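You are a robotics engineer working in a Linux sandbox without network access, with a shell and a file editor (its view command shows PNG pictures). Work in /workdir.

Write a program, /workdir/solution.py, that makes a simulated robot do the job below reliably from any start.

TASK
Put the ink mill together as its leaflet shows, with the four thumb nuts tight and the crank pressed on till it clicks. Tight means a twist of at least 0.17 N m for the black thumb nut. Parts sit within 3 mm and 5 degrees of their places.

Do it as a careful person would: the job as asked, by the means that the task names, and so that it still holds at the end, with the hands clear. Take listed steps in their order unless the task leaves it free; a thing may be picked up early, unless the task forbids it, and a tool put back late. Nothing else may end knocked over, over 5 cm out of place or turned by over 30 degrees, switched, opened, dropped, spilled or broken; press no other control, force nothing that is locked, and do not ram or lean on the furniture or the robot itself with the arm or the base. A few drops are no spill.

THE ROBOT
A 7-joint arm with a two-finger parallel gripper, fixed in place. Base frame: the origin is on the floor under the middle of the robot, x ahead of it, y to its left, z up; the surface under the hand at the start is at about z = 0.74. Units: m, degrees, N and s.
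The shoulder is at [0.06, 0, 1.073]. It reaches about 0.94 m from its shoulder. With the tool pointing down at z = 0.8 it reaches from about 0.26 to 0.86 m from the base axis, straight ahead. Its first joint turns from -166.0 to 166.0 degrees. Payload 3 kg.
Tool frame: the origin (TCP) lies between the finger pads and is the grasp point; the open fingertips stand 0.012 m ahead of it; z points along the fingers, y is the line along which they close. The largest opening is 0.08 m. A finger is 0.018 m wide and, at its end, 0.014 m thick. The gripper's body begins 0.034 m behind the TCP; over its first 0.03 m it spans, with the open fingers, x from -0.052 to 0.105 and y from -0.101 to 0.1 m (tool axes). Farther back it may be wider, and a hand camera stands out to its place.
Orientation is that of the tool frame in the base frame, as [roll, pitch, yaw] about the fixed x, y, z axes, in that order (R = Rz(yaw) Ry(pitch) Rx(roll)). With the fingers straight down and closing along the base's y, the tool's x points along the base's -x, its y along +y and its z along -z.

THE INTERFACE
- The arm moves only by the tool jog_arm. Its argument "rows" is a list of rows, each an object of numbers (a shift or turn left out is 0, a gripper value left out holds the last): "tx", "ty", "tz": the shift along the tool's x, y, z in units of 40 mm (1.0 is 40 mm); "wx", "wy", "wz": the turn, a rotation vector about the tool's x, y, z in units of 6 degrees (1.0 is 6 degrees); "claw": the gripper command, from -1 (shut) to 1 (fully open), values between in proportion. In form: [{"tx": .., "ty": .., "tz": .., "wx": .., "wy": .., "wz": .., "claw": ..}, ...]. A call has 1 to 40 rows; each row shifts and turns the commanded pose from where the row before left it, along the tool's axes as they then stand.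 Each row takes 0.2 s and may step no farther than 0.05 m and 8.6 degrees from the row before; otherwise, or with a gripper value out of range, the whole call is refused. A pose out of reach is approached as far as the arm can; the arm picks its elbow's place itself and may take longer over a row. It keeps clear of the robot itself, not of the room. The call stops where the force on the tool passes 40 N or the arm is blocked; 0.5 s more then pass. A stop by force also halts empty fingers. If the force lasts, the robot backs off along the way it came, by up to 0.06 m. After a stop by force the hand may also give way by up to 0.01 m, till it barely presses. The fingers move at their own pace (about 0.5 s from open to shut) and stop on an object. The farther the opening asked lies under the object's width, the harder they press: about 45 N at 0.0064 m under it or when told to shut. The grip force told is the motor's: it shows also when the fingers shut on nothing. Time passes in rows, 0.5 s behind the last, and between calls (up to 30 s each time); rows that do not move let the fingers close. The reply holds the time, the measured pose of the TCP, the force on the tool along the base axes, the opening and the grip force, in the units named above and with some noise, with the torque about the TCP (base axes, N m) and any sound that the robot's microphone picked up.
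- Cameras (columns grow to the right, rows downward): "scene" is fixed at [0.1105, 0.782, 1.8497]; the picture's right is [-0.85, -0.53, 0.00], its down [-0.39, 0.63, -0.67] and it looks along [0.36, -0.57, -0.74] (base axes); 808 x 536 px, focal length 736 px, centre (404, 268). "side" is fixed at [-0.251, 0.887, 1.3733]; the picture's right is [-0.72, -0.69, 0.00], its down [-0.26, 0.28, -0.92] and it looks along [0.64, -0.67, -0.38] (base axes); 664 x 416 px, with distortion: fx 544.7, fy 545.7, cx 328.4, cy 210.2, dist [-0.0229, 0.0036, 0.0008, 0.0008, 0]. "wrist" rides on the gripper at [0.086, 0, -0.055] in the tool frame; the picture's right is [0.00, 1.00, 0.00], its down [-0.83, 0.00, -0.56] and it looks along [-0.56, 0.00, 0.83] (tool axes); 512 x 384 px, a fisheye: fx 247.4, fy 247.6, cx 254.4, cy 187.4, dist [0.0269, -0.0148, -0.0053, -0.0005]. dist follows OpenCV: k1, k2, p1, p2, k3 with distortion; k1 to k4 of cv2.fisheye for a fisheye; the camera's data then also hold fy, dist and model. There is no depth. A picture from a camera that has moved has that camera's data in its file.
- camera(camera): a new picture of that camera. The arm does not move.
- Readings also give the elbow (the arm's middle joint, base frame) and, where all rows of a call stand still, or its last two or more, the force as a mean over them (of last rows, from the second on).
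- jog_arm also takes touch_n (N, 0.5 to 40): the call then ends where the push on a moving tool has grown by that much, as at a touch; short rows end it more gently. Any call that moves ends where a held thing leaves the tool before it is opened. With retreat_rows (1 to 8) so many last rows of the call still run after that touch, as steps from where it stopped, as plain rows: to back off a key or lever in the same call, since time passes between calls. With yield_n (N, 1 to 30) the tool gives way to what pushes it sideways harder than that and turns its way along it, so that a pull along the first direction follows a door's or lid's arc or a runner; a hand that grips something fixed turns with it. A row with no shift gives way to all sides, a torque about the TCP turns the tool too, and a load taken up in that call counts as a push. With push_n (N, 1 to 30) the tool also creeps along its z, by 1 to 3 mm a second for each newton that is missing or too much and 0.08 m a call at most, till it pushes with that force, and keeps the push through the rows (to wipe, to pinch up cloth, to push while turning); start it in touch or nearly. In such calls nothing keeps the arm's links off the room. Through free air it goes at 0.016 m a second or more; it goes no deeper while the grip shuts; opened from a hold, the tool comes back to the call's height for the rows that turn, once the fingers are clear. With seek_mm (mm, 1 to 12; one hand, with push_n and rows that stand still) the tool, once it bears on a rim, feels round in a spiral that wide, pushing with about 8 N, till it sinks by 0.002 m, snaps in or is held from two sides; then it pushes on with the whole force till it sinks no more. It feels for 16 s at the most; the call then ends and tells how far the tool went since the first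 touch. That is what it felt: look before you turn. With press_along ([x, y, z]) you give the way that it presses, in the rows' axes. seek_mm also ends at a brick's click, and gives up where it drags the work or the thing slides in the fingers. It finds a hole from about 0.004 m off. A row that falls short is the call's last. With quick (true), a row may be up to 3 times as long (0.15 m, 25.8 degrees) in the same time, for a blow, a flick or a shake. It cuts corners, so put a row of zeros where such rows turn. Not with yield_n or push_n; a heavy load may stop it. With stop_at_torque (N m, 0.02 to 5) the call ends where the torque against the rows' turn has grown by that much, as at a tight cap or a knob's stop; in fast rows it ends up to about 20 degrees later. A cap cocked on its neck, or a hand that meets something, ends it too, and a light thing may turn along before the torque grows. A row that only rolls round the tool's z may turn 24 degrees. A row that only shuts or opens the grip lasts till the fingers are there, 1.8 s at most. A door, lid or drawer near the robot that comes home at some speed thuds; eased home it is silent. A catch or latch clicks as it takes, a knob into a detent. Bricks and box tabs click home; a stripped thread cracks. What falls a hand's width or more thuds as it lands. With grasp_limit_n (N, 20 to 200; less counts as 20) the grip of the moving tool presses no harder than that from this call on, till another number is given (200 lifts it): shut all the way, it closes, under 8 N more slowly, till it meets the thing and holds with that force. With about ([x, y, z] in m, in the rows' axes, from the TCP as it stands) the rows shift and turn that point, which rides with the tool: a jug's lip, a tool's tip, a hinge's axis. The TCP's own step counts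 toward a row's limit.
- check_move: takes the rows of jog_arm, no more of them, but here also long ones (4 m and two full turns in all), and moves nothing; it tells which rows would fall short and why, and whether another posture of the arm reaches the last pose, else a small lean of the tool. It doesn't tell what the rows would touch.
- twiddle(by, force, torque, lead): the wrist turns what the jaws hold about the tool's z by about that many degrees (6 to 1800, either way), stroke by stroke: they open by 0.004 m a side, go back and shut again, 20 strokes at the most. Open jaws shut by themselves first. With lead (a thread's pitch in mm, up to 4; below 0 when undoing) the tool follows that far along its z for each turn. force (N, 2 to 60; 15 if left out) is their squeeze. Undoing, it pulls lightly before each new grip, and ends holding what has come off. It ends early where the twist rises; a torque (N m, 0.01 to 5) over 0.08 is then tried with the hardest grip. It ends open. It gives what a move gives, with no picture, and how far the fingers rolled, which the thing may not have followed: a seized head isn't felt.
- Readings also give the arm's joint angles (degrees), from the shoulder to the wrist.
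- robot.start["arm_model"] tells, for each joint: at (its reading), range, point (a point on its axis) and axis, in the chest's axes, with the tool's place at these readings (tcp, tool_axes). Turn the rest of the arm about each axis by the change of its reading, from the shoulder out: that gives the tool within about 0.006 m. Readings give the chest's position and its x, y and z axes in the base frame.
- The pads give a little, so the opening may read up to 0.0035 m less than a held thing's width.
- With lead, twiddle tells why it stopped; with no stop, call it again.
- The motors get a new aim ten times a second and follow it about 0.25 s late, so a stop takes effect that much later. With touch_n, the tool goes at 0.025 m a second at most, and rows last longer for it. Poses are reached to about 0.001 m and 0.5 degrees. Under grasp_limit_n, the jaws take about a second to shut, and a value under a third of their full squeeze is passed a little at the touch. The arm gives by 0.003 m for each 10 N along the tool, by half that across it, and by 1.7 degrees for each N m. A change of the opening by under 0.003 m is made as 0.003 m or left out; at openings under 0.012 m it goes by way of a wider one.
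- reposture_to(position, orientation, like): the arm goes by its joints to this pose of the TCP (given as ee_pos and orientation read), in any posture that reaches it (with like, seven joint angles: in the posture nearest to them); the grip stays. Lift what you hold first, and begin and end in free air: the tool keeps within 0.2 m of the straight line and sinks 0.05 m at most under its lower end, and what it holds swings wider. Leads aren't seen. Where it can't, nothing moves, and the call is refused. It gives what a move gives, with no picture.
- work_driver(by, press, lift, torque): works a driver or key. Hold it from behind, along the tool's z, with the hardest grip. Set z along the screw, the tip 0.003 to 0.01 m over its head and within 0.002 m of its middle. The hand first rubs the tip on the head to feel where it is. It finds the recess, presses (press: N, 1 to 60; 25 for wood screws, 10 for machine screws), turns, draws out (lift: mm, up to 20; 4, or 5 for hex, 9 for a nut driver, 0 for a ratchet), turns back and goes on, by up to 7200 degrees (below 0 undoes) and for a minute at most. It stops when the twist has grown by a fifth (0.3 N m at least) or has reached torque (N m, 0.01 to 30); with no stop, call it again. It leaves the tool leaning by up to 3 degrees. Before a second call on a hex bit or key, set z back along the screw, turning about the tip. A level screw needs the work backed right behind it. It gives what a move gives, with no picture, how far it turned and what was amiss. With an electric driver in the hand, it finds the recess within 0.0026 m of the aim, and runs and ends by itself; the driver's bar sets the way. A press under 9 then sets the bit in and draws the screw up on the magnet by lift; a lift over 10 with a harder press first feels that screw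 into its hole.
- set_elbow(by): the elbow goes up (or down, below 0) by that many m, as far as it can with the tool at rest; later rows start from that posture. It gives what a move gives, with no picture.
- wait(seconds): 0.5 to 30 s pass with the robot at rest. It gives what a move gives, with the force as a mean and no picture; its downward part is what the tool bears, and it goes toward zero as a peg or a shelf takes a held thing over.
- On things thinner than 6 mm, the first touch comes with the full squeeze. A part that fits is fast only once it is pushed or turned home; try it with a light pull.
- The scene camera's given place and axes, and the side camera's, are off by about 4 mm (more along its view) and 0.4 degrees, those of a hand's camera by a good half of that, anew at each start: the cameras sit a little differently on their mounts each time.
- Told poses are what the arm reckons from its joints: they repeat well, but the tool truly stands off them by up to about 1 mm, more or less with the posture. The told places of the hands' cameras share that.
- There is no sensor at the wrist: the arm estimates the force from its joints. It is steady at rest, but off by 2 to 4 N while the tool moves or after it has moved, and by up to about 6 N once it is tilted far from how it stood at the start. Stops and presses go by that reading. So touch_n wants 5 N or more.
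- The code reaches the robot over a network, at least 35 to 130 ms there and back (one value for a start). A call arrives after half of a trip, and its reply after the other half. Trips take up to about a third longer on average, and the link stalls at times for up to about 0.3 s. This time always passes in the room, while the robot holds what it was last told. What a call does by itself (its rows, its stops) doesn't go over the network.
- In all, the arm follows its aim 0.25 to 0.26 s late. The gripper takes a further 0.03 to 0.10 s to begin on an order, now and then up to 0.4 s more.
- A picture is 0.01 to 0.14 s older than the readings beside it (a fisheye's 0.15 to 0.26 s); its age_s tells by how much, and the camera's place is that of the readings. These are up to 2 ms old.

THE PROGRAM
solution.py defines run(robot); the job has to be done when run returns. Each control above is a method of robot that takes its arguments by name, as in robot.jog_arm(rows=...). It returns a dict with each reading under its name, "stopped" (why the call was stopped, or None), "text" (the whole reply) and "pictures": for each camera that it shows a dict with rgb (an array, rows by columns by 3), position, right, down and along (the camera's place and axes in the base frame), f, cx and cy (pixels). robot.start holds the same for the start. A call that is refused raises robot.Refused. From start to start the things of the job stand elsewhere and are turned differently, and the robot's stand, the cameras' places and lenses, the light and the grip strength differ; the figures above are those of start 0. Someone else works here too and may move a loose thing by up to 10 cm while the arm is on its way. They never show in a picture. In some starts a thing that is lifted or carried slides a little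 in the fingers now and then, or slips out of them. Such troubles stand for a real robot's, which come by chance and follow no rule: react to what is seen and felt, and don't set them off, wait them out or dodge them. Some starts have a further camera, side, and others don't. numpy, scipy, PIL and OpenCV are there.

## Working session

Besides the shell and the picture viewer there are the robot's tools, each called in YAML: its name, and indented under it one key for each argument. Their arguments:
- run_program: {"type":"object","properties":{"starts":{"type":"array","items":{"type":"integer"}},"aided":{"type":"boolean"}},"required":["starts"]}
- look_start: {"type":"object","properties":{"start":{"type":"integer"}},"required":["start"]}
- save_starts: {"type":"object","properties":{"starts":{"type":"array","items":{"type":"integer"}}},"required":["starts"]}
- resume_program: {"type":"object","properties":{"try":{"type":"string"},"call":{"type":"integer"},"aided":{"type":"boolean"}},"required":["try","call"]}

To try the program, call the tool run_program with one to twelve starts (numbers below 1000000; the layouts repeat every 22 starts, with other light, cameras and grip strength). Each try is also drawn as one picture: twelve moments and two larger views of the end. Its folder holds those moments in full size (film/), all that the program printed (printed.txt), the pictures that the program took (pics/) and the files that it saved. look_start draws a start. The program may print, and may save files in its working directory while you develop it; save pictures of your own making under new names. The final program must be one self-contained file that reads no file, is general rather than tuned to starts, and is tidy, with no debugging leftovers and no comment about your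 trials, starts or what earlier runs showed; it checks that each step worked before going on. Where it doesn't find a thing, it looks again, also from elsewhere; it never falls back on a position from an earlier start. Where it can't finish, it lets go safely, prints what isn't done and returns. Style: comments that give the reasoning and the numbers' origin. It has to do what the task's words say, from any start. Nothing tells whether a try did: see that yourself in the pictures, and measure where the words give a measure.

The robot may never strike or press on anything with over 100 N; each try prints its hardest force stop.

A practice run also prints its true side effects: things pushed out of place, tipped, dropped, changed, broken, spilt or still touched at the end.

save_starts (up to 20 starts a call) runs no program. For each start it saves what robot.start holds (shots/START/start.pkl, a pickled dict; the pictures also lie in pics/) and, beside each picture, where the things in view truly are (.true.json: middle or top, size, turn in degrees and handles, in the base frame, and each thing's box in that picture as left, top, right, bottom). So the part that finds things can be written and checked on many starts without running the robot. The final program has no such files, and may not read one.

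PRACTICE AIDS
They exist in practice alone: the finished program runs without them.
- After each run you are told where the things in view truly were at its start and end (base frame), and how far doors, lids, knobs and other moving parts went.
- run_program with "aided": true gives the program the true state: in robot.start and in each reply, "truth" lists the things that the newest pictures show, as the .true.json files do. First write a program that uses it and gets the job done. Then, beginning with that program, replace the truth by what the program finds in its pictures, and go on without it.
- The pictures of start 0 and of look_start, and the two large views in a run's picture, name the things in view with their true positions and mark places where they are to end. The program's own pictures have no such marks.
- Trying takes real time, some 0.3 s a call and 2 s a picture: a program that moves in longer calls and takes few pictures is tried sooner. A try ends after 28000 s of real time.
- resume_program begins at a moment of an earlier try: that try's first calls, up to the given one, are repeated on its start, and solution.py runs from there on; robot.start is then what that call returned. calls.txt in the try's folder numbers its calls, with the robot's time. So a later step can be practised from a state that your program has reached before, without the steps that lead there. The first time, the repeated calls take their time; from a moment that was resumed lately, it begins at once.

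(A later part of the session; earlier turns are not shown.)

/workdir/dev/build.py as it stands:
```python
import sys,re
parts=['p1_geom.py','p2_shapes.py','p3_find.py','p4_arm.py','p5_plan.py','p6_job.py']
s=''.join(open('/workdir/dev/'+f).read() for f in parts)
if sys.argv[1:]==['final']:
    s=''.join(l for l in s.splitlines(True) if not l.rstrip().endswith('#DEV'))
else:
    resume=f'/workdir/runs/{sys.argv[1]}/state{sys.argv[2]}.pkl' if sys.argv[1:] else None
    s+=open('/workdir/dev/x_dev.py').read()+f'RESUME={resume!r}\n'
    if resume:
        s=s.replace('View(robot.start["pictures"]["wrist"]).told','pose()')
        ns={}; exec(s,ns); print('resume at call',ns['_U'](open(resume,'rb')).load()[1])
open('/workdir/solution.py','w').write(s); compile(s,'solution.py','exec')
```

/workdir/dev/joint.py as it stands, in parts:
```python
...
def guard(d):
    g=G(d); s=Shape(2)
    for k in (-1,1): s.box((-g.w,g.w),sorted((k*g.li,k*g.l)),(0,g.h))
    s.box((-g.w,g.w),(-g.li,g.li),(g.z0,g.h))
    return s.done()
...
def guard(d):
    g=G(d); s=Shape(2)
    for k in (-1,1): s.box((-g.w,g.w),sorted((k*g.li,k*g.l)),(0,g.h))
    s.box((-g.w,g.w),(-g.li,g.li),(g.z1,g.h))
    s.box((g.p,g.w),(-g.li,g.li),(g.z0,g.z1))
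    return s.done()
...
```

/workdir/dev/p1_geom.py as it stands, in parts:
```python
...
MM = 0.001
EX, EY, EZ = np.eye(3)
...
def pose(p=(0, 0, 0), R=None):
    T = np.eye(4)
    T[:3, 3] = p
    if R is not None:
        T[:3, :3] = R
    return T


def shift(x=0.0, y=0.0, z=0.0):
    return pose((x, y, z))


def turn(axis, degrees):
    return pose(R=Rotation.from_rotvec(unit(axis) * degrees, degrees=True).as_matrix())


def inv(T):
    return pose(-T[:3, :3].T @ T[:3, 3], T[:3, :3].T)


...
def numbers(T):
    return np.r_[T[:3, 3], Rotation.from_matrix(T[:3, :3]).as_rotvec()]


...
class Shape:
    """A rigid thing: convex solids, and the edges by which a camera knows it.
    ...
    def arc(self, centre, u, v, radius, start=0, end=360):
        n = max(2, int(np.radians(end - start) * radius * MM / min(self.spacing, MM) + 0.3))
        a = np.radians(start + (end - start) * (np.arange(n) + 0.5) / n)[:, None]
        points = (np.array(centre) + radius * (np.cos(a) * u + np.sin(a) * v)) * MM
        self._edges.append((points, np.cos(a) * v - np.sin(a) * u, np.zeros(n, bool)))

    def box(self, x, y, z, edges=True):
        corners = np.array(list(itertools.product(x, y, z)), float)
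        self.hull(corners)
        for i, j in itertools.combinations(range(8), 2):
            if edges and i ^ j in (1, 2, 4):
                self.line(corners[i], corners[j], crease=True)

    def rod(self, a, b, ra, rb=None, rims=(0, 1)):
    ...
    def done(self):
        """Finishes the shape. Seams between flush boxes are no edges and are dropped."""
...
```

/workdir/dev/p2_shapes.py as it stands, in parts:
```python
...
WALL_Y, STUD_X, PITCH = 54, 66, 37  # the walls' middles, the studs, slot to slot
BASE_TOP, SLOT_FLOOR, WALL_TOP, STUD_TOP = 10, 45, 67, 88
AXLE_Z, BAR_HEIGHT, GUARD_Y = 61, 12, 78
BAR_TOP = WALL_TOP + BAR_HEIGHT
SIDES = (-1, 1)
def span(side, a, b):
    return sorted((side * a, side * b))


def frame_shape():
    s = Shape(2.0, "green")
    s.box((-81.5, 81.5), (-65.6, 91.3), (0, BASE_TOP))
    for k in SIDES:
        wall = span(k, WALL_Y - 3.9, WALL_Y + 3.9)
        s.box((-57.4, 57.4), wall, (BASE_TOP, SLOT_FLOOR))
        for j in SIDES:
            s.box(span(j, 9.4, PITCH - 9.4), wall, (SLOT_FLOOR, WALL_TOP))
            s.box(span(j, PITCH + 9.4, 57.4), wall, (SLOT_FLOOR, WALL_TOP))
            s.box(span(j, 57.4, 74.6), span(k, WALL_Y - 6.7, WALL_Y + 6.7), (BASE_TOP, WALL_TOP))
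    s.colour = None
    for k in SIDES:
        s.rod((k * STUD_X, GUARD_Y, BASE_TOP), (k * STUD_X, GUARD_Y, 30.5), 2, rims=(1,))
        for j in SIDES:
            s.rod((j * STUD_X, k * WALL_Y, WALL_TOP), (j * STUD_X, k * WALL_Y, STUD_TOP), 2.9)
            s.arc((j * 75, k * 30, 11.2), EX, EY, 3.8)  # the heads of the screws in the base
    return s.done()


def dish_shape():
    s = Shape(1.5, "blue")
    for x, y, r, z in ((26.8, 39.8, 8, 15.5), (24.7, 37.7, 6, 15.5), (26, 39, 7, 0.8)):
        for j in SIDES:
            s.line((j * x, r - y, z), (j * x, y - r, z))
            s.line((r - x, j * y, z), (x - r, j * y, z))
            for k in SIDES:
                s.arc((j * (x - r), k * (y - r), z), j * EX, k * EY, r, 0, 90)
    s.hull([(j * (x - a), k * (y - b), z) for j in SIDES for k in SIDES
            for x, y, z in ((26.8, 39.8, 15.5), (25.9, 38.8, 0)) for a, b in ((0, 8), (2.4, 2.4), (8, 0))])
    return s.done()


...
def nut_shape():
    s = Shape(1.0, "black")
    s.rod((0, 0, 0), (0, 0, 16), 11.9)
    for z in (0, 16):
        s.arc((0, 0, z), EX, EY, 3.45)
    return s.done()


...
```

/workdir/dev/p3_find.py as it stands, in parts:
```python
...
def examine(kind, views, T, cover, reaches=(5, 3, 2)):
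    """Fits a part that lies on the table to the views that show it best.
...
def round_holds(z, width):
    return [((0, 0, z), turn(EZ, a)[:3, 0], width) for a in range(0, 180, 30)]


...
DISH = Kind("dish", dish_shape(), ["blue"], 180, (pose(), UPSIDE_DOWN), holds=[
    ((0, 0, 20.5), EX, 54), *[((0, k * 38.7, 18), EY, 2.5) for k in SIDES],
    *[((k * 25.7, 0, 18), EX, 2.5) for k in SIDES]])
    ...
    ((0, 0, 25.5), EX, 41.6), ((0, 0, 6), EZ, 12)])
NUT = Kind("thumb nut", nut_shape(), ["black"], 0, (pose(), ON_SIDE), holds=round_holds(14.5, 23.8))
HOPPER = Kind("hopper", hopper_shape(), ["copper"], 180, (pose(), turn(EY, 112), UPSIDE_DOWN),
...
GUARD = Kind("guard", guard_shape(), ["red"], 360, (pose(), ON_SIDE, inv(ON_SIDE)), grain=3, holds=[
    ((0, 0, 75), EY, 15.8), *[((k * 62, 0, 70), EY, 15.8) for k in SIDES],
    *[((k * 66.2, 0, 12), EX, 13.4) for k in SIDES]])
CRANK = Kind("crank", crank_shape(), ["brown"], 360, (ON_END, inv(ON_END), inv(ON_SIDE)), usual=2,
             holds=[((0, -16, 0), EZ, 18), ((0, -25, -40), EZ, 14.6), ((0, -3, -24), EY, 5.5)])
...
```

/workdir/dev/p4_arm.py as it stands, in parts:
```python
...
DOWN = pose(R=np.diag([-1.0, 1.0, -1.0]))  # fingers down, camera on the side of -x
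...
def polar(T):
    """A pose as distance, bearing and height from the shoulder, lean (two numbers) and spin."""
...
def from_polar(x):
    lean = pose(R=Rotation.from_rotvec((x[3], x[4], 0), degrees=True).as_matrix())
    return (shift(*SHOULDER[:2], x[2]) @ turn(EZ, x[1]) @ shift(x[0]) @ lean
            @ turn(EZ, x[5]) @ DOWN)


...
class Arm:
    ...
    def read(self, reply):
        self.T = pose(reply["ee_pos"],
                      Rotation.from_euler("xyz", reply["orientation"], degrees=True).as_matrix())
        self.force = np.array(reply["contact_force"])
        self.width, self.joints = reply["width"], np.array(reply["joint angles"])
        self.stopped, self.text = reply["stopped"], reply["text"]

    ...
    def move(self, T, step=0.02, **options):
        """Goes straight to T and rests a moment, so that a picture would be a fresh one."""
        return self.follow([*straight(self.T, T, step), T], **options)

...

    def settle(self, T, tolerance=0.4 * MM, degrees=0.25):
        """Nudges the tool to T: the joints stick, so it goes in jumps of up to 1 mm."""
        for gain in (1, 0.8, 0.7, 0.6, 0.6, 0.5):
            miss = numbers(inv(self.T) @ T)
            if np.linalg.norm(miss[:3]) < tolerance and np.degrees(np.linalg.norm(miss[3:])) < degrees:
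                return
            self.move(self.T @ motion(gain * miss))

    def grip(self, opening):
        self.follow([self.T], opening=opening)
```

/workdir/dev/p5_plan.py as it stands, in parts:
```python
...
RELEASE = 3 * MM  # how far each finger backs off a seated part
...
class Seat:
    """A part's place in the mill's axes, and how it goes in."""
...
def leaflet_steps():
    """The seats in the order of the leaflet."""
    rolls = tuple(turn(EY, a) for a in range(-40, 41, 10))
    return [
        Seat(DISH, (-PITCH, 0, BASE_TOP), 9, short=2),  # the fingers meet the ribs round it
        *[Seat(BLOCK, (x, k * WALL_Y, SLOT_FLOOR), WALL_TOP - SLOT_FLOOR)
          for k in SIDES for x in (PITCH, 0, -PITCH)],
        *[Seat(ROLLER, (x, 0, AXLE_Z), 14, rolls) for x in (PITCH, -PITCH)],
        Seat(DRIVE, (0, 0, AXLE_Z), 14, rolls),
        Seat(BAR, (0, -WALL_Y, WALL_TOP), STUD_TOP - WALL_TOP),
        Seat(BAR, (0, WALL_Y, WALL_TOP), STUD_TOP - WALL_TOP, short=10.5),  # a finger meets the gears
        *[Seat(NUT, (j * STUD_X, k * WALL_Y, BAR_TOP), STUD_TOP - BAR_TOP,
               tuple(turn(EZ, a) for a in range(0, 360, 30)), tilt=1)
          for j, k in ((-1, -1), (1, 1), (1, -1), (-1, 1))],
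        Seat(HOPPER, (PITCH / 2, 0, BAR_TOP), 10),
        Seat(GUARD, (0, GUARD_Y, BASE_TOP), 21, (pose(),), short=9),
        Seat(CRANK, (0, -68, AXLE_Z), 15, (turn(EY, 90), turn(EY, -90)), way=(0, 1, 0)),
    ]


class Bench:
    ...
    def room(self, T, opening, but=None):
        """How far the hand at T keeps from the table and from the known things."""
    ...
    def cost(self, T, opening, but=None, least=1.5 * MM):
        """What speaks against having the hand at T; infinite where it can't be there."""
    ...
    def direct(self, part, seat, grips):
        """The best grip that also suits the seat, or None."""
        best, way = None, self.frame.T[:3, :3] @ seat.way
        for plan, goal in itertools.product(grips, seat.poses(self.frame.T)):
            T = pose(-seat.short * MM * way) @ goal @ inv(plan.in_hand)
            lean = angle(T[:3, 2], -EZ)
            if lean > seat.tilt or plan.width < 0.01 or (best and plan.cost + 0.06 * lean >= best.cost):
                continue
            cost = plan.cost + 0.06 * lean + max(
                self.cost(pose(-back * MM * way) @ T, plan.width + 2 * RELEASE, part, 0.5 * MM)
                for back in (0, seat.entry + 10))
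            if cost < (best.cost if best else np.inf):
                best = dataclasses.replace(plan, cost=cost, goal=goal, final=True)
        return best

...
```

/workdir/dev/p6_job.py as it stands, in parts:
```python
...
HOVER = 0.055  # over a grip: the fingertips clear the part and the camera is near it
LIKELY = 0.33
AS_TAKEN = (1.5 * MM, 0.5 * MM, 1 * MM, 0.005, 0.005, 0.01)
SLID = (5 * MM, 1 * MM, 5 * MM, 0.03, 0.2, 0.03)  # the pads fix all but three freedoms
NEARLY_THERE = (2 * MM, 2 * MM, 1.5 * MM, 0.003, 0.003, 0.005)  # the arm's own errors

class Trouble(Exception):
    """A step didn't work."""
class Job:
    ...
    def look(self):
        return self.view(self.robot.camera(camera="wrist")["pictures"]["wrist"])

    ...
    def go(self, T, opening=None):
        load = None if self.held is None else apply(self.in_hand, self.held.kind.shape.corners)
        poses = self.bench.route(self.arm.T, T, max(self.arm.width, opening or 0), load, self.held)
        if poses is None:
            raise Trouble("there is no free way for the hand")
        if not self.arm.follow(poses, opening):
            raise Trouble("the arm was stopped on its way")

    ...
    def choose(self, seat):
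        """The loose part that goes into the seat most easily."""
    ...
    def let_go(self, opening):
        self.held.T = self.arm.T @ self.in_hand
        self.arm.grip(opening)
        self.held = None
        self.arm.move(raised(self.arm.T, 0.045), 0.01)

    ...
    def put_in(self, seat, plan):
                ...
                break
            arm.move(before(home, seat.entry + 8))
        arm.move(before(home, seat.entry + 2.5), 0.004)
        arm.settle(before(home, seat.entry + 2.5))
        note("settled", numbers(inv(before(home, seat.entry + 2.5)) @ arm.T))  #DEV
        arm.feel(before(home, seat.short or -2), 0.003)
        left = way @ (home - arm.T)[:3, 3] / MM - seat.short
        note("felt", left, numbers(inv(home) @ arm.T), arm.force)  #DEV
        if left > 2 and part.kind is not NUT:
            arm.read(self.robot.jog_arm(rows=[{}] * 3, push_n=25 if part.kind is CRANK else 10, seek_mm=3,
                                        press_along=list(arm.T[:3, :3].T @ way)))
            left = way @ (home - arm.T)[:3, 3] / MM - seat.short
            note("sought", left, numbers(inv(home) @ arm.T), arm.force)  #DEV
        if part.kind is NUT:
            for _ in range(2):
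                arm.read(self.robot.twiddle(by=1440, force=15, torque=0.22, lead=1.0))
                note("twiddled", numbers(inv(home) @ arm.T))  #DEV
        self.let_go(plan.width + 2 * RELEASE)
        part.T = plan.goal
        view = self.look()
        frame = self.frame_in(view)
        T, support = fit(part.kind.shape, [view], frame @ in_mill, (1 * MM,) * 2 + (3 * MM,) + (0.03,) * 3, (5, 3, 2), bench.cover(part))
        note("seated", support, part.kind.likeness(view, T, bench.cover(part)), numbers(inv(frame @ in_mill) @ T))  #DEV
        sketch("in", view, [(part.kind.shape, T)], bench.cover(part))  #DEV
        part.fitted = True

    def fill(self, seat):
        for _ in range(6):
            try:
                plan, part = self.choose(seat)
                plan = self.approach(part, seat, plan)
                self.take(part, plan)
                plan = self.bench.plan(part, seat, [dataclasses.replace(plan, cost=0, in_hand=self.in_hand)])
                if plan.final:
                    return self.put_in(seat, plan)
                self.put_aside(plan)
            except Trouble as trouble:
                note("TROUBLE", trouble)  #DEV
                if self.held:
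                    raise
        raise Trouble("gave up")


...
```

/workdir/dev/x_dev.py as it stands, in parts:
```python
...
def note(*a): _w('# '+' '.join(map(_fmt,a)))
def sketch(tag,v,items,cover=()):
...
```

```bash
cd /workdir/dev; python - <<'E'
s=open('p2_shapes.py').read()
s=s.replace("""BASE_TOP, SLOT_FLOOR, WALL_TOP, STUD_TOP = 10, 45, 67, 88
AXLE_Z, BAR_HEIGHT, GUARD_Y = 61, 12, 78""","""BASE_TOP, SLOT_FLOOR, WALL_TOP, STUD_TOP = 12, 46, 68, 89
AXLE_Z, BAR_HEIGHT, GUARD_Y = 61.7, 12, 78""")
a=s.index("def frame_shape"); b=s.index("def dish_shape")
s=s[:a]+'''def frame_shape():
    s = Shape(2.0, "green")
    base, floor, top = BASE_TOP - 2, SLOT_FLOOR - 1, WALL_TOP - 1  # rounded edges look lower
    s.box((-81.5, 81.5), (-65.6, 91.3), (0, base))
    for k in SIDES:
        wall = span(k, WALL_Y - 3.9, WALL_Y + 3.9)
        s.box((-57.4, 57.4), wall, (base, floor))
        for j in SIDES:
            s.box(span(j, 9.4, PITCH - 9.4), wall, (floor, top))
            s.box(span(j, PITCH + 9.4, 57.4), wall, (floor, top))
            s.box(span(j, 57.4, 74.6), span(k, WALL_Y - 6.7, WALL_Y + 6.7), (base, top))
    s.colour = None
    for k in SIDES:
        s.rod((k * STUD_X, GUARD_Y, base), (k * STUD_X, GUARD_Y, 30.5), 2, rims=(1,))
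        for j in SIDES:
            s.rod((j * STUD_X, k * WALL_Y, top), (j * STUD_X, k * WALL_Y, STUD_TOP - 1), 2.9)
            s.arc((j * 75, k * 30, 11.2), EX, EY, 3.8)  # the heads of the screws in the base
    return s.done()


'''+s[b:]
s=s.replace("""    s.rod((0, 0, 0), (0, 0, 16), 11.9)
    for z in (0, 16):
        s.arc((0, 0, z), EX, EY, 3.45)
""","""    s.rod((0, 0, 6), (0, 0, 16), 11.7)
    s.arc((0, 0, 16), EX, EY, 3.3)
    s.colour = "brass"
    s.rod((0, 0, 0), (0, 0, 6), 6, rims=(0,))
""")
open('p2_shapes.py','w').write(s)
s=open('p3_find.py').read()
s=s.replace("holds=round_holds(14.5, 23.8))","holds=round_holds(14.5, 23.4))")
open('p3_find.py','w').write(s)
s=open('p5_plan.py').read()
s=s.replace("Seat(DISH, (-PITCH, 0, BASE_TOP), 9, short=2),","Seat(DISH, (-PITCH, 0, BASE_TOP), 7, short=0.5),")
s=s.replace("Seat(GUARD, (0, GUARD_Y, BASE_TOP), 21, (pose(),), short=9)","Seat(GUARD, (0, GUARD_Y, BASE_TOP), 20, (pose(),), short=10)")
s=s.replace("""            if lean > seat.tilt or plan.width < 0.01 or (best and plan.cost + 0.06 * lean >= best.cost):
                continue
""","""            if lean > seat.tilt or plan.width < 0.01 or (best and plan.cost + 0.06 * lean >= best.cost):
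                continue
            if seat.kind is NUT and abs(polar(T)[5]) > 31:
                continue  # the camera on the robot's side leaves the hand most room to turn
""")
s=s.replace("tuple(turn(EZ, a) for a in range(0, 360, 30)), tilt=1)","tuple(turn(EZ, a) for a in range(0, 360, 30)), tilt=4)")
open('p5_plan.py','w').write(s)

s=open('p4_arm.py').read()
s=s.replace('''    def grip(self, opening):''','''    def roll(self, degrees, step=20.0, **options):
        """Turns the tool about its own axis, clockwise as seen from behind it."""
        n = int(np.ceil(abs(degrees) / step))
        self.read(self.robot.jog_arm(rows=[{"wz": degrees / n / 6}] * n, **options))
        return not self.stopped

    def press(self, way, force, **options):
        """Pushes that way (base axes) for a second."""
        along = [float(a) for a in way @ self.T[:3, :3]]
        self.read(self.robot.jog_arm(rows=[{}] * 5, push_n=force, press_along=along, **options))

    def grip(self, opening):''')
s=s.replace("def settle(self, T, tolerance=0.4 * MM, degrees=0.25):","def settle(self, T, tolerance=0.5 * MM, degrees=0.4):")
s=s.replace("for gain in (1, 0.8, 0.7, 0.6, 0.6, 0.5):","for gain in (0.9, 0.7, 0.6, 0.5):")
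open('p4_arm.py','w').write(s)

s=open('p6_job.py').read()
a=s.index("        if left > 2 and part.kind is not NUT:"); b=s.index("        part.T = plan.goal\n")
s=s[:a]+'''        if left > 2:
            arm.press(way, 25 if part.kind is CRANK else 8, seek_mm=3)
            left = way @ (home - arm.T)[:3, 3] / MM - seat.short
            note("sought", left, numbers(inv(home) @ arm.T), arm.force)  #DEV
        if part.kind is NUT:
            self.screw(frame @ in_mill, plan.width + 2 * RELEASE)
        self.let_go(plan.width + 2 * RELEASE)
'''+s[b:]
s=s.replace('''    def fill(self, seat):''','''    def screw(self, place, opening):
        """Runs the nut that is held on its stud down and tightens it, stroke by stroke."""
        arm, nut = self.arm, self.held
        nut.T, height = place, arm.T[2, 3]

        def over(spin, z):
            return from_polar((*polar(place @ DOWN)[:2], z, 0, 0, spin))

        def free(spin):
            return self.bench.room(over(spin, height - 0.007), opening, nut) > 1.5 * MM

        first = max(itertools.takewhile(free, range(0, 171, 10)), default=20)
        last = min(itertools.takewhile(free, range(0, -91, -10)), default=-20)
        turned = 0
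        while turned < 10 * 360:
            spin = polar(arm.T)[5]
            loose = arm.roll(max(spin - last, 10), stop_at_torque=0.15)
            turned += spin - polar(arm.T)[5]
            note("stroke", first, last, turned, loose, arm.force)  #DEV
            arm.grip(opening)
            if not loose:
                arm.roll(-min(60, first - polar(arm.T)[5] + 1))
                arm.grip(0)
                spin = polar(arm.T)[5]
                loose = arm.roll(60, 2, stop_at_torque=TIGHT)
                turned += spin - polar(arm.T)[5]
                note("tightened", spin - polar(arm.T)[5], turned, loose, arm.force)  #DEV
                if not loose:
                    return
                arm.grip(opening)
            arm.roll(polar(arm.T)[5] - first)
            # The hand follows the thread in steps, half a stroke ahead of the nut.
            arm.move(over(first, height - min(turned + (first - last) / 2, 7 * 360) / 360 * LEAD))
            arm.grip(0)
        raise Trouble("it doesn't come tight")

    def tell_sides(self, guard):
        """From above both sides of the guard look the same; only one has the recess for the gears."""
        stops = []
        for side, away in itertools.product(SIDES, (0.05, 0.02, 0.08)):
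            stop = polar(guard.T @ turn(EZ, 90 * side) @ shift(-away, 0, 0.125) @ DOWN)
            for pull in (0, 0.04, 0.08, 0.12):
                T = from_polar(stop - (pull, 0, 0, 0, 0, 0))
                stops.append((self.bench.cost(T, 0.08, least=0.01) + 20 * pull, T))
        self.go(min(stops, key=lambda stop: stop[0])[1], 0.08)
        view, cover = self.look(), self.bench.cover(guard)
        found = [examine(GUARD, [view], guard.T @ turn(EZ, a), cover, (14, 8, 4, 2, 2)) for a in (0, 180)]
        note("guard sides", [f[1] for f in found])  #DEV
        for f in found: sketch("side%d" % (100 * f[1]), view, [(GUARD.shape, f[0])], cover)  #DEV
        guard.T = max(found, key=lambda f: f[1])[0]

    def fill(self, seat):''')
s=s.replace("""                plan, part = self.choose(seat)
""","""                if seat.kind is GUARD and self.bench.loose(GUARD):
                    self.tell_sides(self.bench.loose(GUARD)[0])
                plan, part = self.choose(seat)
""")
s=s.replace("LIKELY = 0.33\n","LIKELY = 0.33\nTIGHT = 0.28\nLEAD = 1.0 * MM\n")
open('p6_job.py','w').write(s)
E
python build.py 008_start2 12
```

```text
resume at call 262
```

```bash
cd /workdir/dev; python build.py
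```

```text
(no output)
```

run_program:
  starts: [2,3,4,9]

```text
start 2: the program ran to its end; ended at 1124 s after 616 calls; force stops 0; side effects: none; picture: runs/011_start2/film.png
truly, at the start (base frame, m): blue catch dish middle [0.518, -0.132, 0.748], turned -166.0 degrees; brass bearing block middle [0.533, 0.005, 0.751], turned 39.0 degrees; brass bearing block middle [0.629, 0.434, 0.751], turned -175.0 degrees; brass bearing block middle [0.649, 0.498, 0.751], turned 91.0 degrees; brass bearing block middle [0.653, 0.254, 0.751], turned 59.0 degrees; brass bearing block middle [0.699, 0.292, 0.751], turned -78.0 degrees; brass bearing block middle [0.513, 0.247, 0.751], turned -177.0 degrees; white roller middle [0.673, -0.132, 0.764], turned -170.0 degrees; white roller middle [0.796, -0.112, 0.764], turned -170.0 degrees; grey drive roller middle [0.733, -0.13, 0.764], turned 9.0 degrees; cap bar middle [0.391, 0.273, 0.751], turned 43.0 degrees; cap bar middle [0.814, 0.396, 0.751], turned 141.0 degrees; copper hopper middle [0.788, 0.126, 0.758], turned 76.0 degrees; red gear guard middle [0.713, -0.245, 0.777], turned -88.0 degrees; black thumb nut middle [0.581, 0.37, 0.748], turned 64.0 degrees; black thumb nut middle [0.614, 0.208, 0.748], turned 11.0 degrees
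truly, at the end (base frame, m): blue catch dish middle [0.63, 0.08, 0.76], turned -91.0 degrees; brass bearing block middle [0.704, 0.134, 0.797], turned 90.0 degrees; brass bearing block middle [0.667, 0.134, 0.797], turned 90.0 degrees; brass bearing block middle [0.63, 0.134, 0.797], turned -90.0 degrees; brass bearing block middle [0.63, 0.026, 0.797], turned 90.0 degrees; brass bearing block middle [0.667, 0.026, 0.797], turned 90.0 degrees; brass bearing block middle [0.704, 0.026, 0.797], turned 90.0 degrees; white roller middle [0.704, 0.088, 0.802], turned 180.0 degrees; white roller middle [0.631, 0.087, 0.802], turned -180.0 degrees; grey drive roller middle [0.667, 0.08, 0.802], turned 0.0 degrees; cap bar middle [0.668, 0.027, 0.819], turned 90.0 degrees; cap bar middle [0.667, 0.134, 0.819], turned -90.0 degrees; copper hopper middle [0.686, 0.08, 0.839], turned 90.0 degrees; red gear guard middle [0.667, 0.158, 0.789], turned -90.0 degrees; black thumb nut middle [0.733, 0.134, 0.829], turned -36.0 degrees; black thumb nut middle [0.601, 0.134, 0.829], turned -106.0 degrees

start 3: the program ran to its end; ended at 1162 s after 616 calls; force stops 0; side effects: none; picture: runs/011_start3/film.png
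truly, at the start (base frame, m): blue catch dish middle [0.432, -0.414, 0.748], turned -43.0 degrees; brass bearing block middle [0.533, 0.023, 0.751], turned 41.0 degrees; brass bearing block middle [0.666, 0.084, 0.751], turned -31.0 degrees; brass bearing block middle [0.486, 0.181, 0.751], turned -54.0 degrees; brass bearing block middle [0.548, -0.199, 0.751], turned 159.0 degrees; brass bearing block middle [0.713, -0.267, 0.751], turned -72.0 degrees; brass bearing block middle [0.589, 0.231, 0.751], turned -137.0 degrees; white roller middle [0.6, -0.361, 0.764], turned 159.0 degrees; white roller middle [0.715, -0.406, 0.764], turned 159.0 degrees; grey drive roller middle [0.652, -0.39, 0.764], turned -22.0 degrees; cap bar middle [0.493, -0.191, 0.751], turned 166.0 degrees; cap bar middle [0.759, 0.032, 0.751], turned -2.0 degrees; copper hopper middle [0.47, -0.059, 0.758], turned -19.0 degrees; red gear guard middle [0.69, -0.559, 0.777], turned -123.0 degrees; black thumb nut middle [0.736, 0.193, 0.748], turned 130.0 degrees; black thumb nut middle [0.608, 0.036, 0.748], turned -3.0 degrees
truly, at the end (base frame, m): blue catch dish middle [0.63, -0.171, 0.76], turned 90.0 degrees; brass bearing block middle [0.704, -0.224, 0.797], turned 90.0 degrees; brass bearing block middle [0.63, -0.224, 0.797], turned -90.0 degrees; brass bearing block middle [0.667, -0.224, 0.797], turned -90.0 degrees; brass bearing block middle [0.63, -0.116, 0.797], turned -90.0 degrees; brass bearing block middle [0.667, -0.116, 0.797], turned -90.0 degrees; brass bearing block middle [0.704, -0.116, 0.797], turned 90.0 degrees; white roller middle [0.631, -0.163, 0.802], turned 180.0 degrees; white roller middle [0.705, -0.163, 0.802], turned -180.0 degrees; grey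 drive roller middle [0.666, -0.17, 0.802], turned 180.0 degrees; cap bar middle [0.667, -0.116, 0.819], turned -90.0 degrees; cap bar middle [0.667, -0.225, 0.819], turned 90.0 degrees; copper hopper middle [0.686, -0.17, 0.839], turned -90.0 degrees; red gear guard middle [0.667, -0.092, 0.789], turned -90.0 degrees; black thumb nut middle [0.733, -0.224, 0.829], turned 42.0 degrees; black thumb nut middle [0.733, -0.116, 0.829], turned 36.0 degrees

start 4: the program ran to its end; ended at 1078 s after 586 calls; force stops 0; side effects: none; picture: runs/011_start4/film.png
truly, at the start (base frame, m): blue catch dish middle [0.456, -0.443, 0.748], turned 36.0 degrees; brass bearing block middle [0.589, -0.031, 0.751], turned 171.0 degrees; brass bearing block middle [0.774, -0.134, 0.751], turned -164.0 degrees; brass bearing block middle [0.661, 0.01, 0.751], turned -63.0 degrees; brass bearing block middle [0.574, -0.386, 0.751], turned -19.0 degrees; brass bearing block middle [0.785, 0.01, 0.751], turned 134.0 degrees; brass bearing block middle [0.38, 0.004, 0.751], turned -87.0 degrees; white roller middle [0.65, -0.404, 0.764], turned -159.0 degrees; white roller middle [0.766, -0.361, 0.764], turned -159.0 degrees; grey drive roller middle [0.708, -0.39, 0.764], turned 20.0 degrees; cap bar middle [0.61, 0.284, 0.751], turned -91.0 degrees; cap bar middle [0.643, 0.174, 0.751], turned 153.0 degrees; copper hopper middle [0.88, 0.159, 0.758], turned -104.0 degrees; red gear guard middle [0.646, -0.525, 0.777], turned -98.0 degrees; black thumb nut middle [0.478, -0.11, 0.748], turned -84.0 degrees; black thumb nut middle [0.61, 0.02, 0.748], turned 133.0 degrees
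truly, at the end (base frame, m): blue catch dish middle [0.629, -0.169, 0.76], turned 90.0 degrees; brass bearing block middle [0.63, -0.224, 0.797], turned -90.0 degrees; brass bearing block middle [0.63, -0.116, 0.797], turned -90.0 degrees; brass bearing block middle [0.667, -0.224, 0.797], turned -90.0 degrees; brass bearing block middle [0.704, -0.116, 0.797], turned -90.0 degrees; brass bearing block middle [0.667, -0.116, 0.797], turned 90.0 degrees; brass bearing block middle [0.704, -0.224, 0.797], turned 90.0 degrees; white roller middle [0.705, -0.162, 0.802], turned -180.0 degrees; white roller middle [0.629, -0.163, 0.802], turned 180.0 degrees; grey drive roller middle [0.666, -0.17, 0.802], turned -180.0 degrees; cap bar middle [0.667, -0.223, 0.819], turned 90.0 degrees; cap bar middle [0.667, -0.116, 0.819], turned 90.0 degrees; copper hopper middle [0.686, -0.17, 0.839], turned -90.0 degrees; red gear guard middle [0.667, -0.092, 0.789], turned -90.0 degrees; black thumb nut middle [0.733, -0.116, 0.829], turned 94.0 degrees; black thumb nut middle [0.601, -0.224, 0.832], turned -93.0 degrees

start 9: the program ran to its end; ended at 131 s after 61 calls; force stops 0; side effects: none; picture: runs/011_start9/film.png
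truly, at the start (base frame, m): blue catch dish middle [0.476, -0.098, 0.748], turned -36.0 degrees; brass bearing block middle [0.544, 0.024, 0.751], turned -90.0 degrees; brass bearing block middle [0.591, 0.287, 0.751], turned 28.0 degrees; brass bearing block middle [0.707, 0.133, 0.751], turned -165.0 degrees; brass bearing block middle [0.515, 0.222, 0.751], turned -120.0 degrees; brass bearing block middle [0.721, 0.377, 0.751], turned 72.0 degrees; brass bearing block middle [0.796, 0.195, 0.751], turned 167.0 degrees; white roller middle [0.602, -0.227, 0.764], turned 168.0 degrees; white roller middle [0.723, -0.254, 0.764], turned 168.0 degrees; grey drive roller middle [0.658, -0.248, 0.764], turned -13.0 degrees; cap bar middle [0.343, 0.085, 0.751], turned -61.0 degrees; cap bar middle [0.639, 0.209, 0.751], turned -10.0 degrees; copper hopper middle [0.84, 0.307, 0.758], turned 102.0 degrees; red gear guard middle [0.744, -0.389, 0.777], turned -64.0 degrees; black thumb nut middle [0.519, 0.065, 0.748], turned 160.0 degrees; black thumb nut middle [0.495, 0.266, 0.748], turned -79.0 degrees
truly, at the end (base frame, m): blue catch dish middle [0.629, -0.019, 0.76], turned 90.0 degrees; brass bearing block middle [0.544, 0.024, 0.751], turned -90.0 degrees; brass bearing block middle [0.591, 0.287, 0.751], turned 28.0 degrees; brass bearing block middle [0.704, -0.073, 0.797], turned -90.0 degrees; brass bearing block middle [0.515, 0.222, 0.751], turned -120.0 degrees; brass bearing block middle [0.721, 0.377, 0.751], turned 72.0 degrees; brass bearing block middle [0.796, 0.195, 0.751], turned 167.0 degrees; white roller middle [0.602, -0.227, 0.764], turned 168.0 degrees; white roller middle [0.723, -0.254, 0.764], turned 168.0 degrees; grey drive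 roller middle [0.658, -0.248, 0.764], turned -13.0 degrees; cap bar middle [0.343, 0.085, 0.751], turned -61.0 degrees; cap bar middle [0.639, 0.209, 0.751], turned -10.0 degrees; copper hopper middle [0.84, 0.307, 0.758], turned 102.0 degrees; red gear guard middle [0.744, -0.389, 0.777], turned -64.0 degrees; black thumb nut middle [0.519, 0.065, 0.748], turned 160.0 degrees; black thumb nut middle [0.495, 0.266, 0.748], turned -79.0 degrees
Not done: bearing block gave up
```

```bash
cd /workdir/runs; for s in 2 3 4; do echo == $s; sed -n '/step 15/,$p' 011_start$s/log.txt | grep '^#\|sound\|click' | grep -v 'picture\|^# frame\|^# settled\|^# gripped' | sed 's/.*q=\[[^]]*\]//' | cut -c1-150 | sed -n "$( [ $s = 2 ] && echo '1,$p' || echo '/step 17/,$p')"; done; tail -5 011_start9/log.txt | cut -c1-300
```

```text
== 2
# ======== step 15 call 463 cpu 55.9
# close look thumb nut 0.872 [-1.1 0.1 0.0 | -0.0 0.0 0.0]
# take 1.2 False 0.0234 0.037 [0.591 20.4 0.757 -28.1 10.4 69.6] skew 1.35e-15
# in hand 0.0228 0.852 [0.7 0.3 0.5 | -0.0 0.1 -0.1] 0.921 [0.7 0.2 0.3 | -0.7 2.6 -0.4]
# in hand 0.0228 0.738 [0.4 0.1 -0.1 | -0.0 0.0 -0.0] 0.741 [0.1 -0.0 -0.3 | -0.6 2.5 -0.3]
# close look thumb nut 0.594 [-1.4 -0.6 0.0 | 0.0 -0.0 -0.2]
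# take 0.389 True 0.0234 0.037 [0.639 27.5 0.755 0 -0 62.9] skew 0.007
# in hand 0.0224 0.78 [0.4 0.2 1.0 | -0.0 0.0 -0.0] 0.803 [0.0 0.2 1.3 | -0.2 -0.6 -0.0]
# in hand 0.0224 0.582 [0.2 0.1 -0.2 | 0.0 -0.0 -0.0] 0.643 [-0.6 0.2 0.7 | 0.7 -2.1 0.0]
# felt 10.9 [-0.1 0.1 -10.9 | 0.0 -0.2 -0.3] [-0.1 2.5 -0.1]
# sought 8 [2.2 1.0 -8.0 | -0.6 0.1 0.3] [-0.1 0.4 0.8]
# stroke 170 -90 75.9 True [5.7 4.7 -0.6]
# stroke 170 -90 336 False [-1.5 2.5 2.1]
# tightened 60.2 396 True [0.2 1.5 2.2]
# stroke 170 -90 656 True [1.3 4.9 0.1]
# stroke 170 -90 915 True [2.9 5.9 0.7]
# stroke 170 -90 1e+03 False [-0.8 4 1.9]
# tightened 59.9 1.06e+03 True [0.3 -0.9 0.8]
# stroke 170 -90 1.32e+03 True [1.6 3.9 -0.6]
# stroke 170 -90 1.58e+03 True [2.3 0.9 0.3]
# stroke 170 -90 1.84e+03 True [2.6 2.6 0.3]
# stroke 170 -90 1.89e+03 False [-1.4 2.5 3.1]
# tightened 60.4 1.95e+03 True [0.7 -0.7 1.3]
# stroke 170 -90 2.06e+03 False [-1.3 2.2 1.2]
# tightened 60 2.12e+03 True [1.2 -0.2 0.9]
# stroke 170 -90 2.17e+03 False [2.2 1.3 0.6]
# tightened 10.6 2.18e+03 False [0.4 0.2 2.7]
# seated 0.99 (0.987 1) [0.1 0.9 0.3 | 0.2 -0.4 -0.0]
# ======== step 16 call 562 cpu 61.7
# close look hopper 0.811 [0.9 0.2 -0.0 | 0.0 -0.0 -0.1]
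# take 1.83 True 0.042 0.056 [0.737 9.69 0.774 -1.11 9.94 6.39] skew 4.42e-16
# in hand 0.0432 0.896 [-0.7 0.2 0.4 | 0.2 -0.4 -0.5] 0.902 [-0.8 0.2 0.5 | 0.3 -0.6 -0.4]
# in hand 0.0432 0.722 [-0.0 -0.0 0.0 | -0.0 -0.1 0.1] 0.832 [-0.1 -0.1 -0.1 | 0.2 -0.9 0.9]
# felt -0.031 [-0.1 -0.2 0.0 | -0.2 0.4 0.0] [0.1 0.6 0.9]
# seated 0.897 (0.962 0.96) [-0.1 -0.2 -0.0 | -0.3 0.1 0.4]
# ======== step 17 call 580 cpu 64.4
# guard sides (0.609 0.217)
# close look guard 0.872 [-1.2 -0.1 -0.0 | 0.0 -0.0 0.1]
# take 1.17 True 0.0158 0.03 [0.696 -20.8 0.815 0 -0 22.3] skew 9.94e-17
# in hand 0.0153 0.926 [-0.6 0.2 1.3 | 0.1 -0.2 -0.1] 0.921 [-0.3 0.2 1.4 | 0.2 -0.4 -0.1]
# in hand 0.0153 0.882 [0.2 -0.0 -0.0 | -0.0 0.1 0.0] 0.882 [0.2 -0.0 0.0 | -0.0 0.1 0.0]
# felt 0.135 [0.2 0.4 -10.1 | 0.4 -0.2 -0.1] [-0.4 -0.5 -1]
# seated 0.943 (0.981 1) [-1.2 0.4 1.1 | -0.1 0.6 -0.6]
# ======== step 18 call 600 cpu 65.5
# close look crank 0.681 [-0.0 1.1 0.4 | -1.0 0.0 0.0]
# take 1.34 True 0.0146 0.029 [0.394 16.7 0.755 -8.2 5.72 55.1] skew 1.35e-15
# in hand 0.0136 0.501 [-0.4 -0.1 1.1 | 0.1 -0.0 -0.8] 0.582 [-1.1 0.3 2.5 | 2.3 1.3 0.1]
# in hand 0.0136 0.654 [-0.4 -0.1 1.2 | 0.2 -0.1 -0.5] 0.654 [-0.9 -0.2 1.6 | 0.8 -0.4 0.1]
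# felt 13.9 [-13.7 0.6 -2.4 | 0.0 0.0 -0.3] [0.1 -1.4 1]
# sought -3.74 [3.3 3.2 3.2 | -1.2 -3.3 -7.4] [-0.4 -0.6 2.3]
# seated 0.0816 (0.511 0.667) [-0.7 0.3 -0.4 | -0.4 -0.1 0.1]
== 3
# ======== step 17 call 583 cpu 67.9
# guard sides (0.76 0.409)
# close look guard 0.849 [-1.1 -2.0 -0.0 | 0.0 -0.0 0.8]
# take 2.85 True 0.0158 0.03 [0.842 -41.6 0.817 3.2 -19.7 9.21] skew 7.14e-16
# in hand 0.0156 0.91 [-0.1 0.3 1.9 | -0.2 -0.3 0.1] 0.941 [-0.1 0.3 1.9 | -0.2 -0.4 0.1]
# in hand 0.0156 0.914 [0.3 0.0 -0.1 | -0.1 -0.1 -0.1] 0.917 [0.3 0.0 -0.1 | -0.1 -0.1 -0.1]
# felt -0.379 [-3.3 -0.3 -9.0 | -0.2 0.2 0.2] [0.2 -2.2 0.8]
# seated 0.96 (0.962 1) [-0.3 0.2 -1.5 | 0.0 -0.1 -0.0]
# ======== step 18 call 601 cpu 68.9
# close look crank 0.618 [-0.0 -1.0 0.7 | 0.5 -0.0 -0.0]
# take 1.36 True 0.0146 0.029 [0.527 -34.1 0.755 -6.29 7.78 38.9] skew 2.78e-16
# in hand 0.0136 0.319 [-1.5 -0.3 1.5 | -0.2 0.1 0.3] 0.487 [-0.8 0.4 2.5 | 0.9 -0.1 -1.2]
# in hand 0.0136 0.775 [-0.7 -0.2 0.4 | 0.1 -0.3 -0.4] 0.796 [-0.9 -0.3 0.4 | 0.9 -1.1 0.3]
# felt 15.3 [-15.1 0.5 -2.4 | -0.1 0.0 -0.0] [0.6 -0.7 1.3]
# sought -4.82 [5.4 2.2 -2.5 | 0.2 -3.8 -8.1] [0.9 -4.1 1.1]
# seated 0.086 (0.453 0.618) [-2.4 0.4 0.7 | 0.1 0.1 0.5]
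== 4
# ======== step 17 call 549 cpu 51.4
# guard sides (0.648 0.296)
# close look guard 0.848 [-1.1 -1.4 -0.0 | 0.0 -0.0 0.3]
# take 1.17 True 0.0158 0.03 [0.786 -41.9 0.815 0 -0 33.2] skew 0
# in hand 0.0154 0.903 [-0.3 0.0 0.8 | -0.2 -0.1 0.0] 0.915 [-0.4 0.0 0.9 | -0.7 -0.2 -0.0]
# in hand 0.0154 0.97 [-0.0 -0.0 -0.1 | -0.3 0.2 -0.0] 0.973 [-0.0 -0.0 -0.1 | -0.7 0.2 -0.0]
# felt -0.238 [0.2 -0.0 -9.8 | 0.1 -0.2 0.1] [-3.8 1 1.2]
# seated 0.961 (0.964 1) [-0.4 -0.7 -2.0 | -0.2 0.1 -0.1]
# ======== step 18 call 567 cpu 52.3
# close look crank 0.771 [-0.0 2.7 -1.0 | 1.3 -0.0 0.0]
# take 1.61 True 0.0146 0.029 [0.455 -22.2 0.755 -9.26 3.77 67.9] skew 3.93e-15
# in hand 0.0137 0.507 [-1.2 0.2 1.9 | 0.1 -0.1 -0.0] 0.582 [-1.9 0.1 2.3 | 1.3 -0.7 1.2]
# in hand 0.0137 0.756 [-0.7 -0.2 0.5 | 0.2 -0.2 -0.2] 0.798 [-1.1 -0.3 0.6 | 1.6 -1.0 1.0]
# felt 15.6 [-15.4 -0.4 -2.4 | 0.1 0.2 0.0] [-1.6 -1.5 -0.2]
# sought -5.41 [6.0 2.1 -2.5 | 2.2 -2.6 -8.4] [-1.5 -3 1]
# seated 0.0779 (0.488 0.602) [-2.2 0.5 0.4 | 0.1 -0.1 0.5]
# TROUBLE the arm was stopped on its way
60 jog_arm ((rows 8)) t=128.6 p=[0.7324, 0.3244, 0.8865] F=[1.5, -2.8, -0.3] M=[0.39, 0.28, -0.07] w=0.0285 g=0.2 q=[164, -87, -90, 70, -87, 90, -93] out of reach, approached as far as the arm can: row 2 (row 2: joint 1 at its end (1 is at the shoulder); short by 0.017 m and 5.0 degrees)
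# TROUBLE the arm was stopped on its way
61 jog_arm ((rows 8)) t=131.0 p=[0.7318, 0.3254, 0.8876] F=[1.4, -3.0, -0.9] M=[0.35, 0.16, -0.01] w=0.0285 g=0.1 q=[164, -87, -90, 70, -87, 90, -93] out of reach, approached as far as the arm can: row 2 (row 2: joint 1 at its end (1 is at the shoulder); short by 0.017 m and 5.0 degrees)
# TROUBLE the arm was stopped on its way
```

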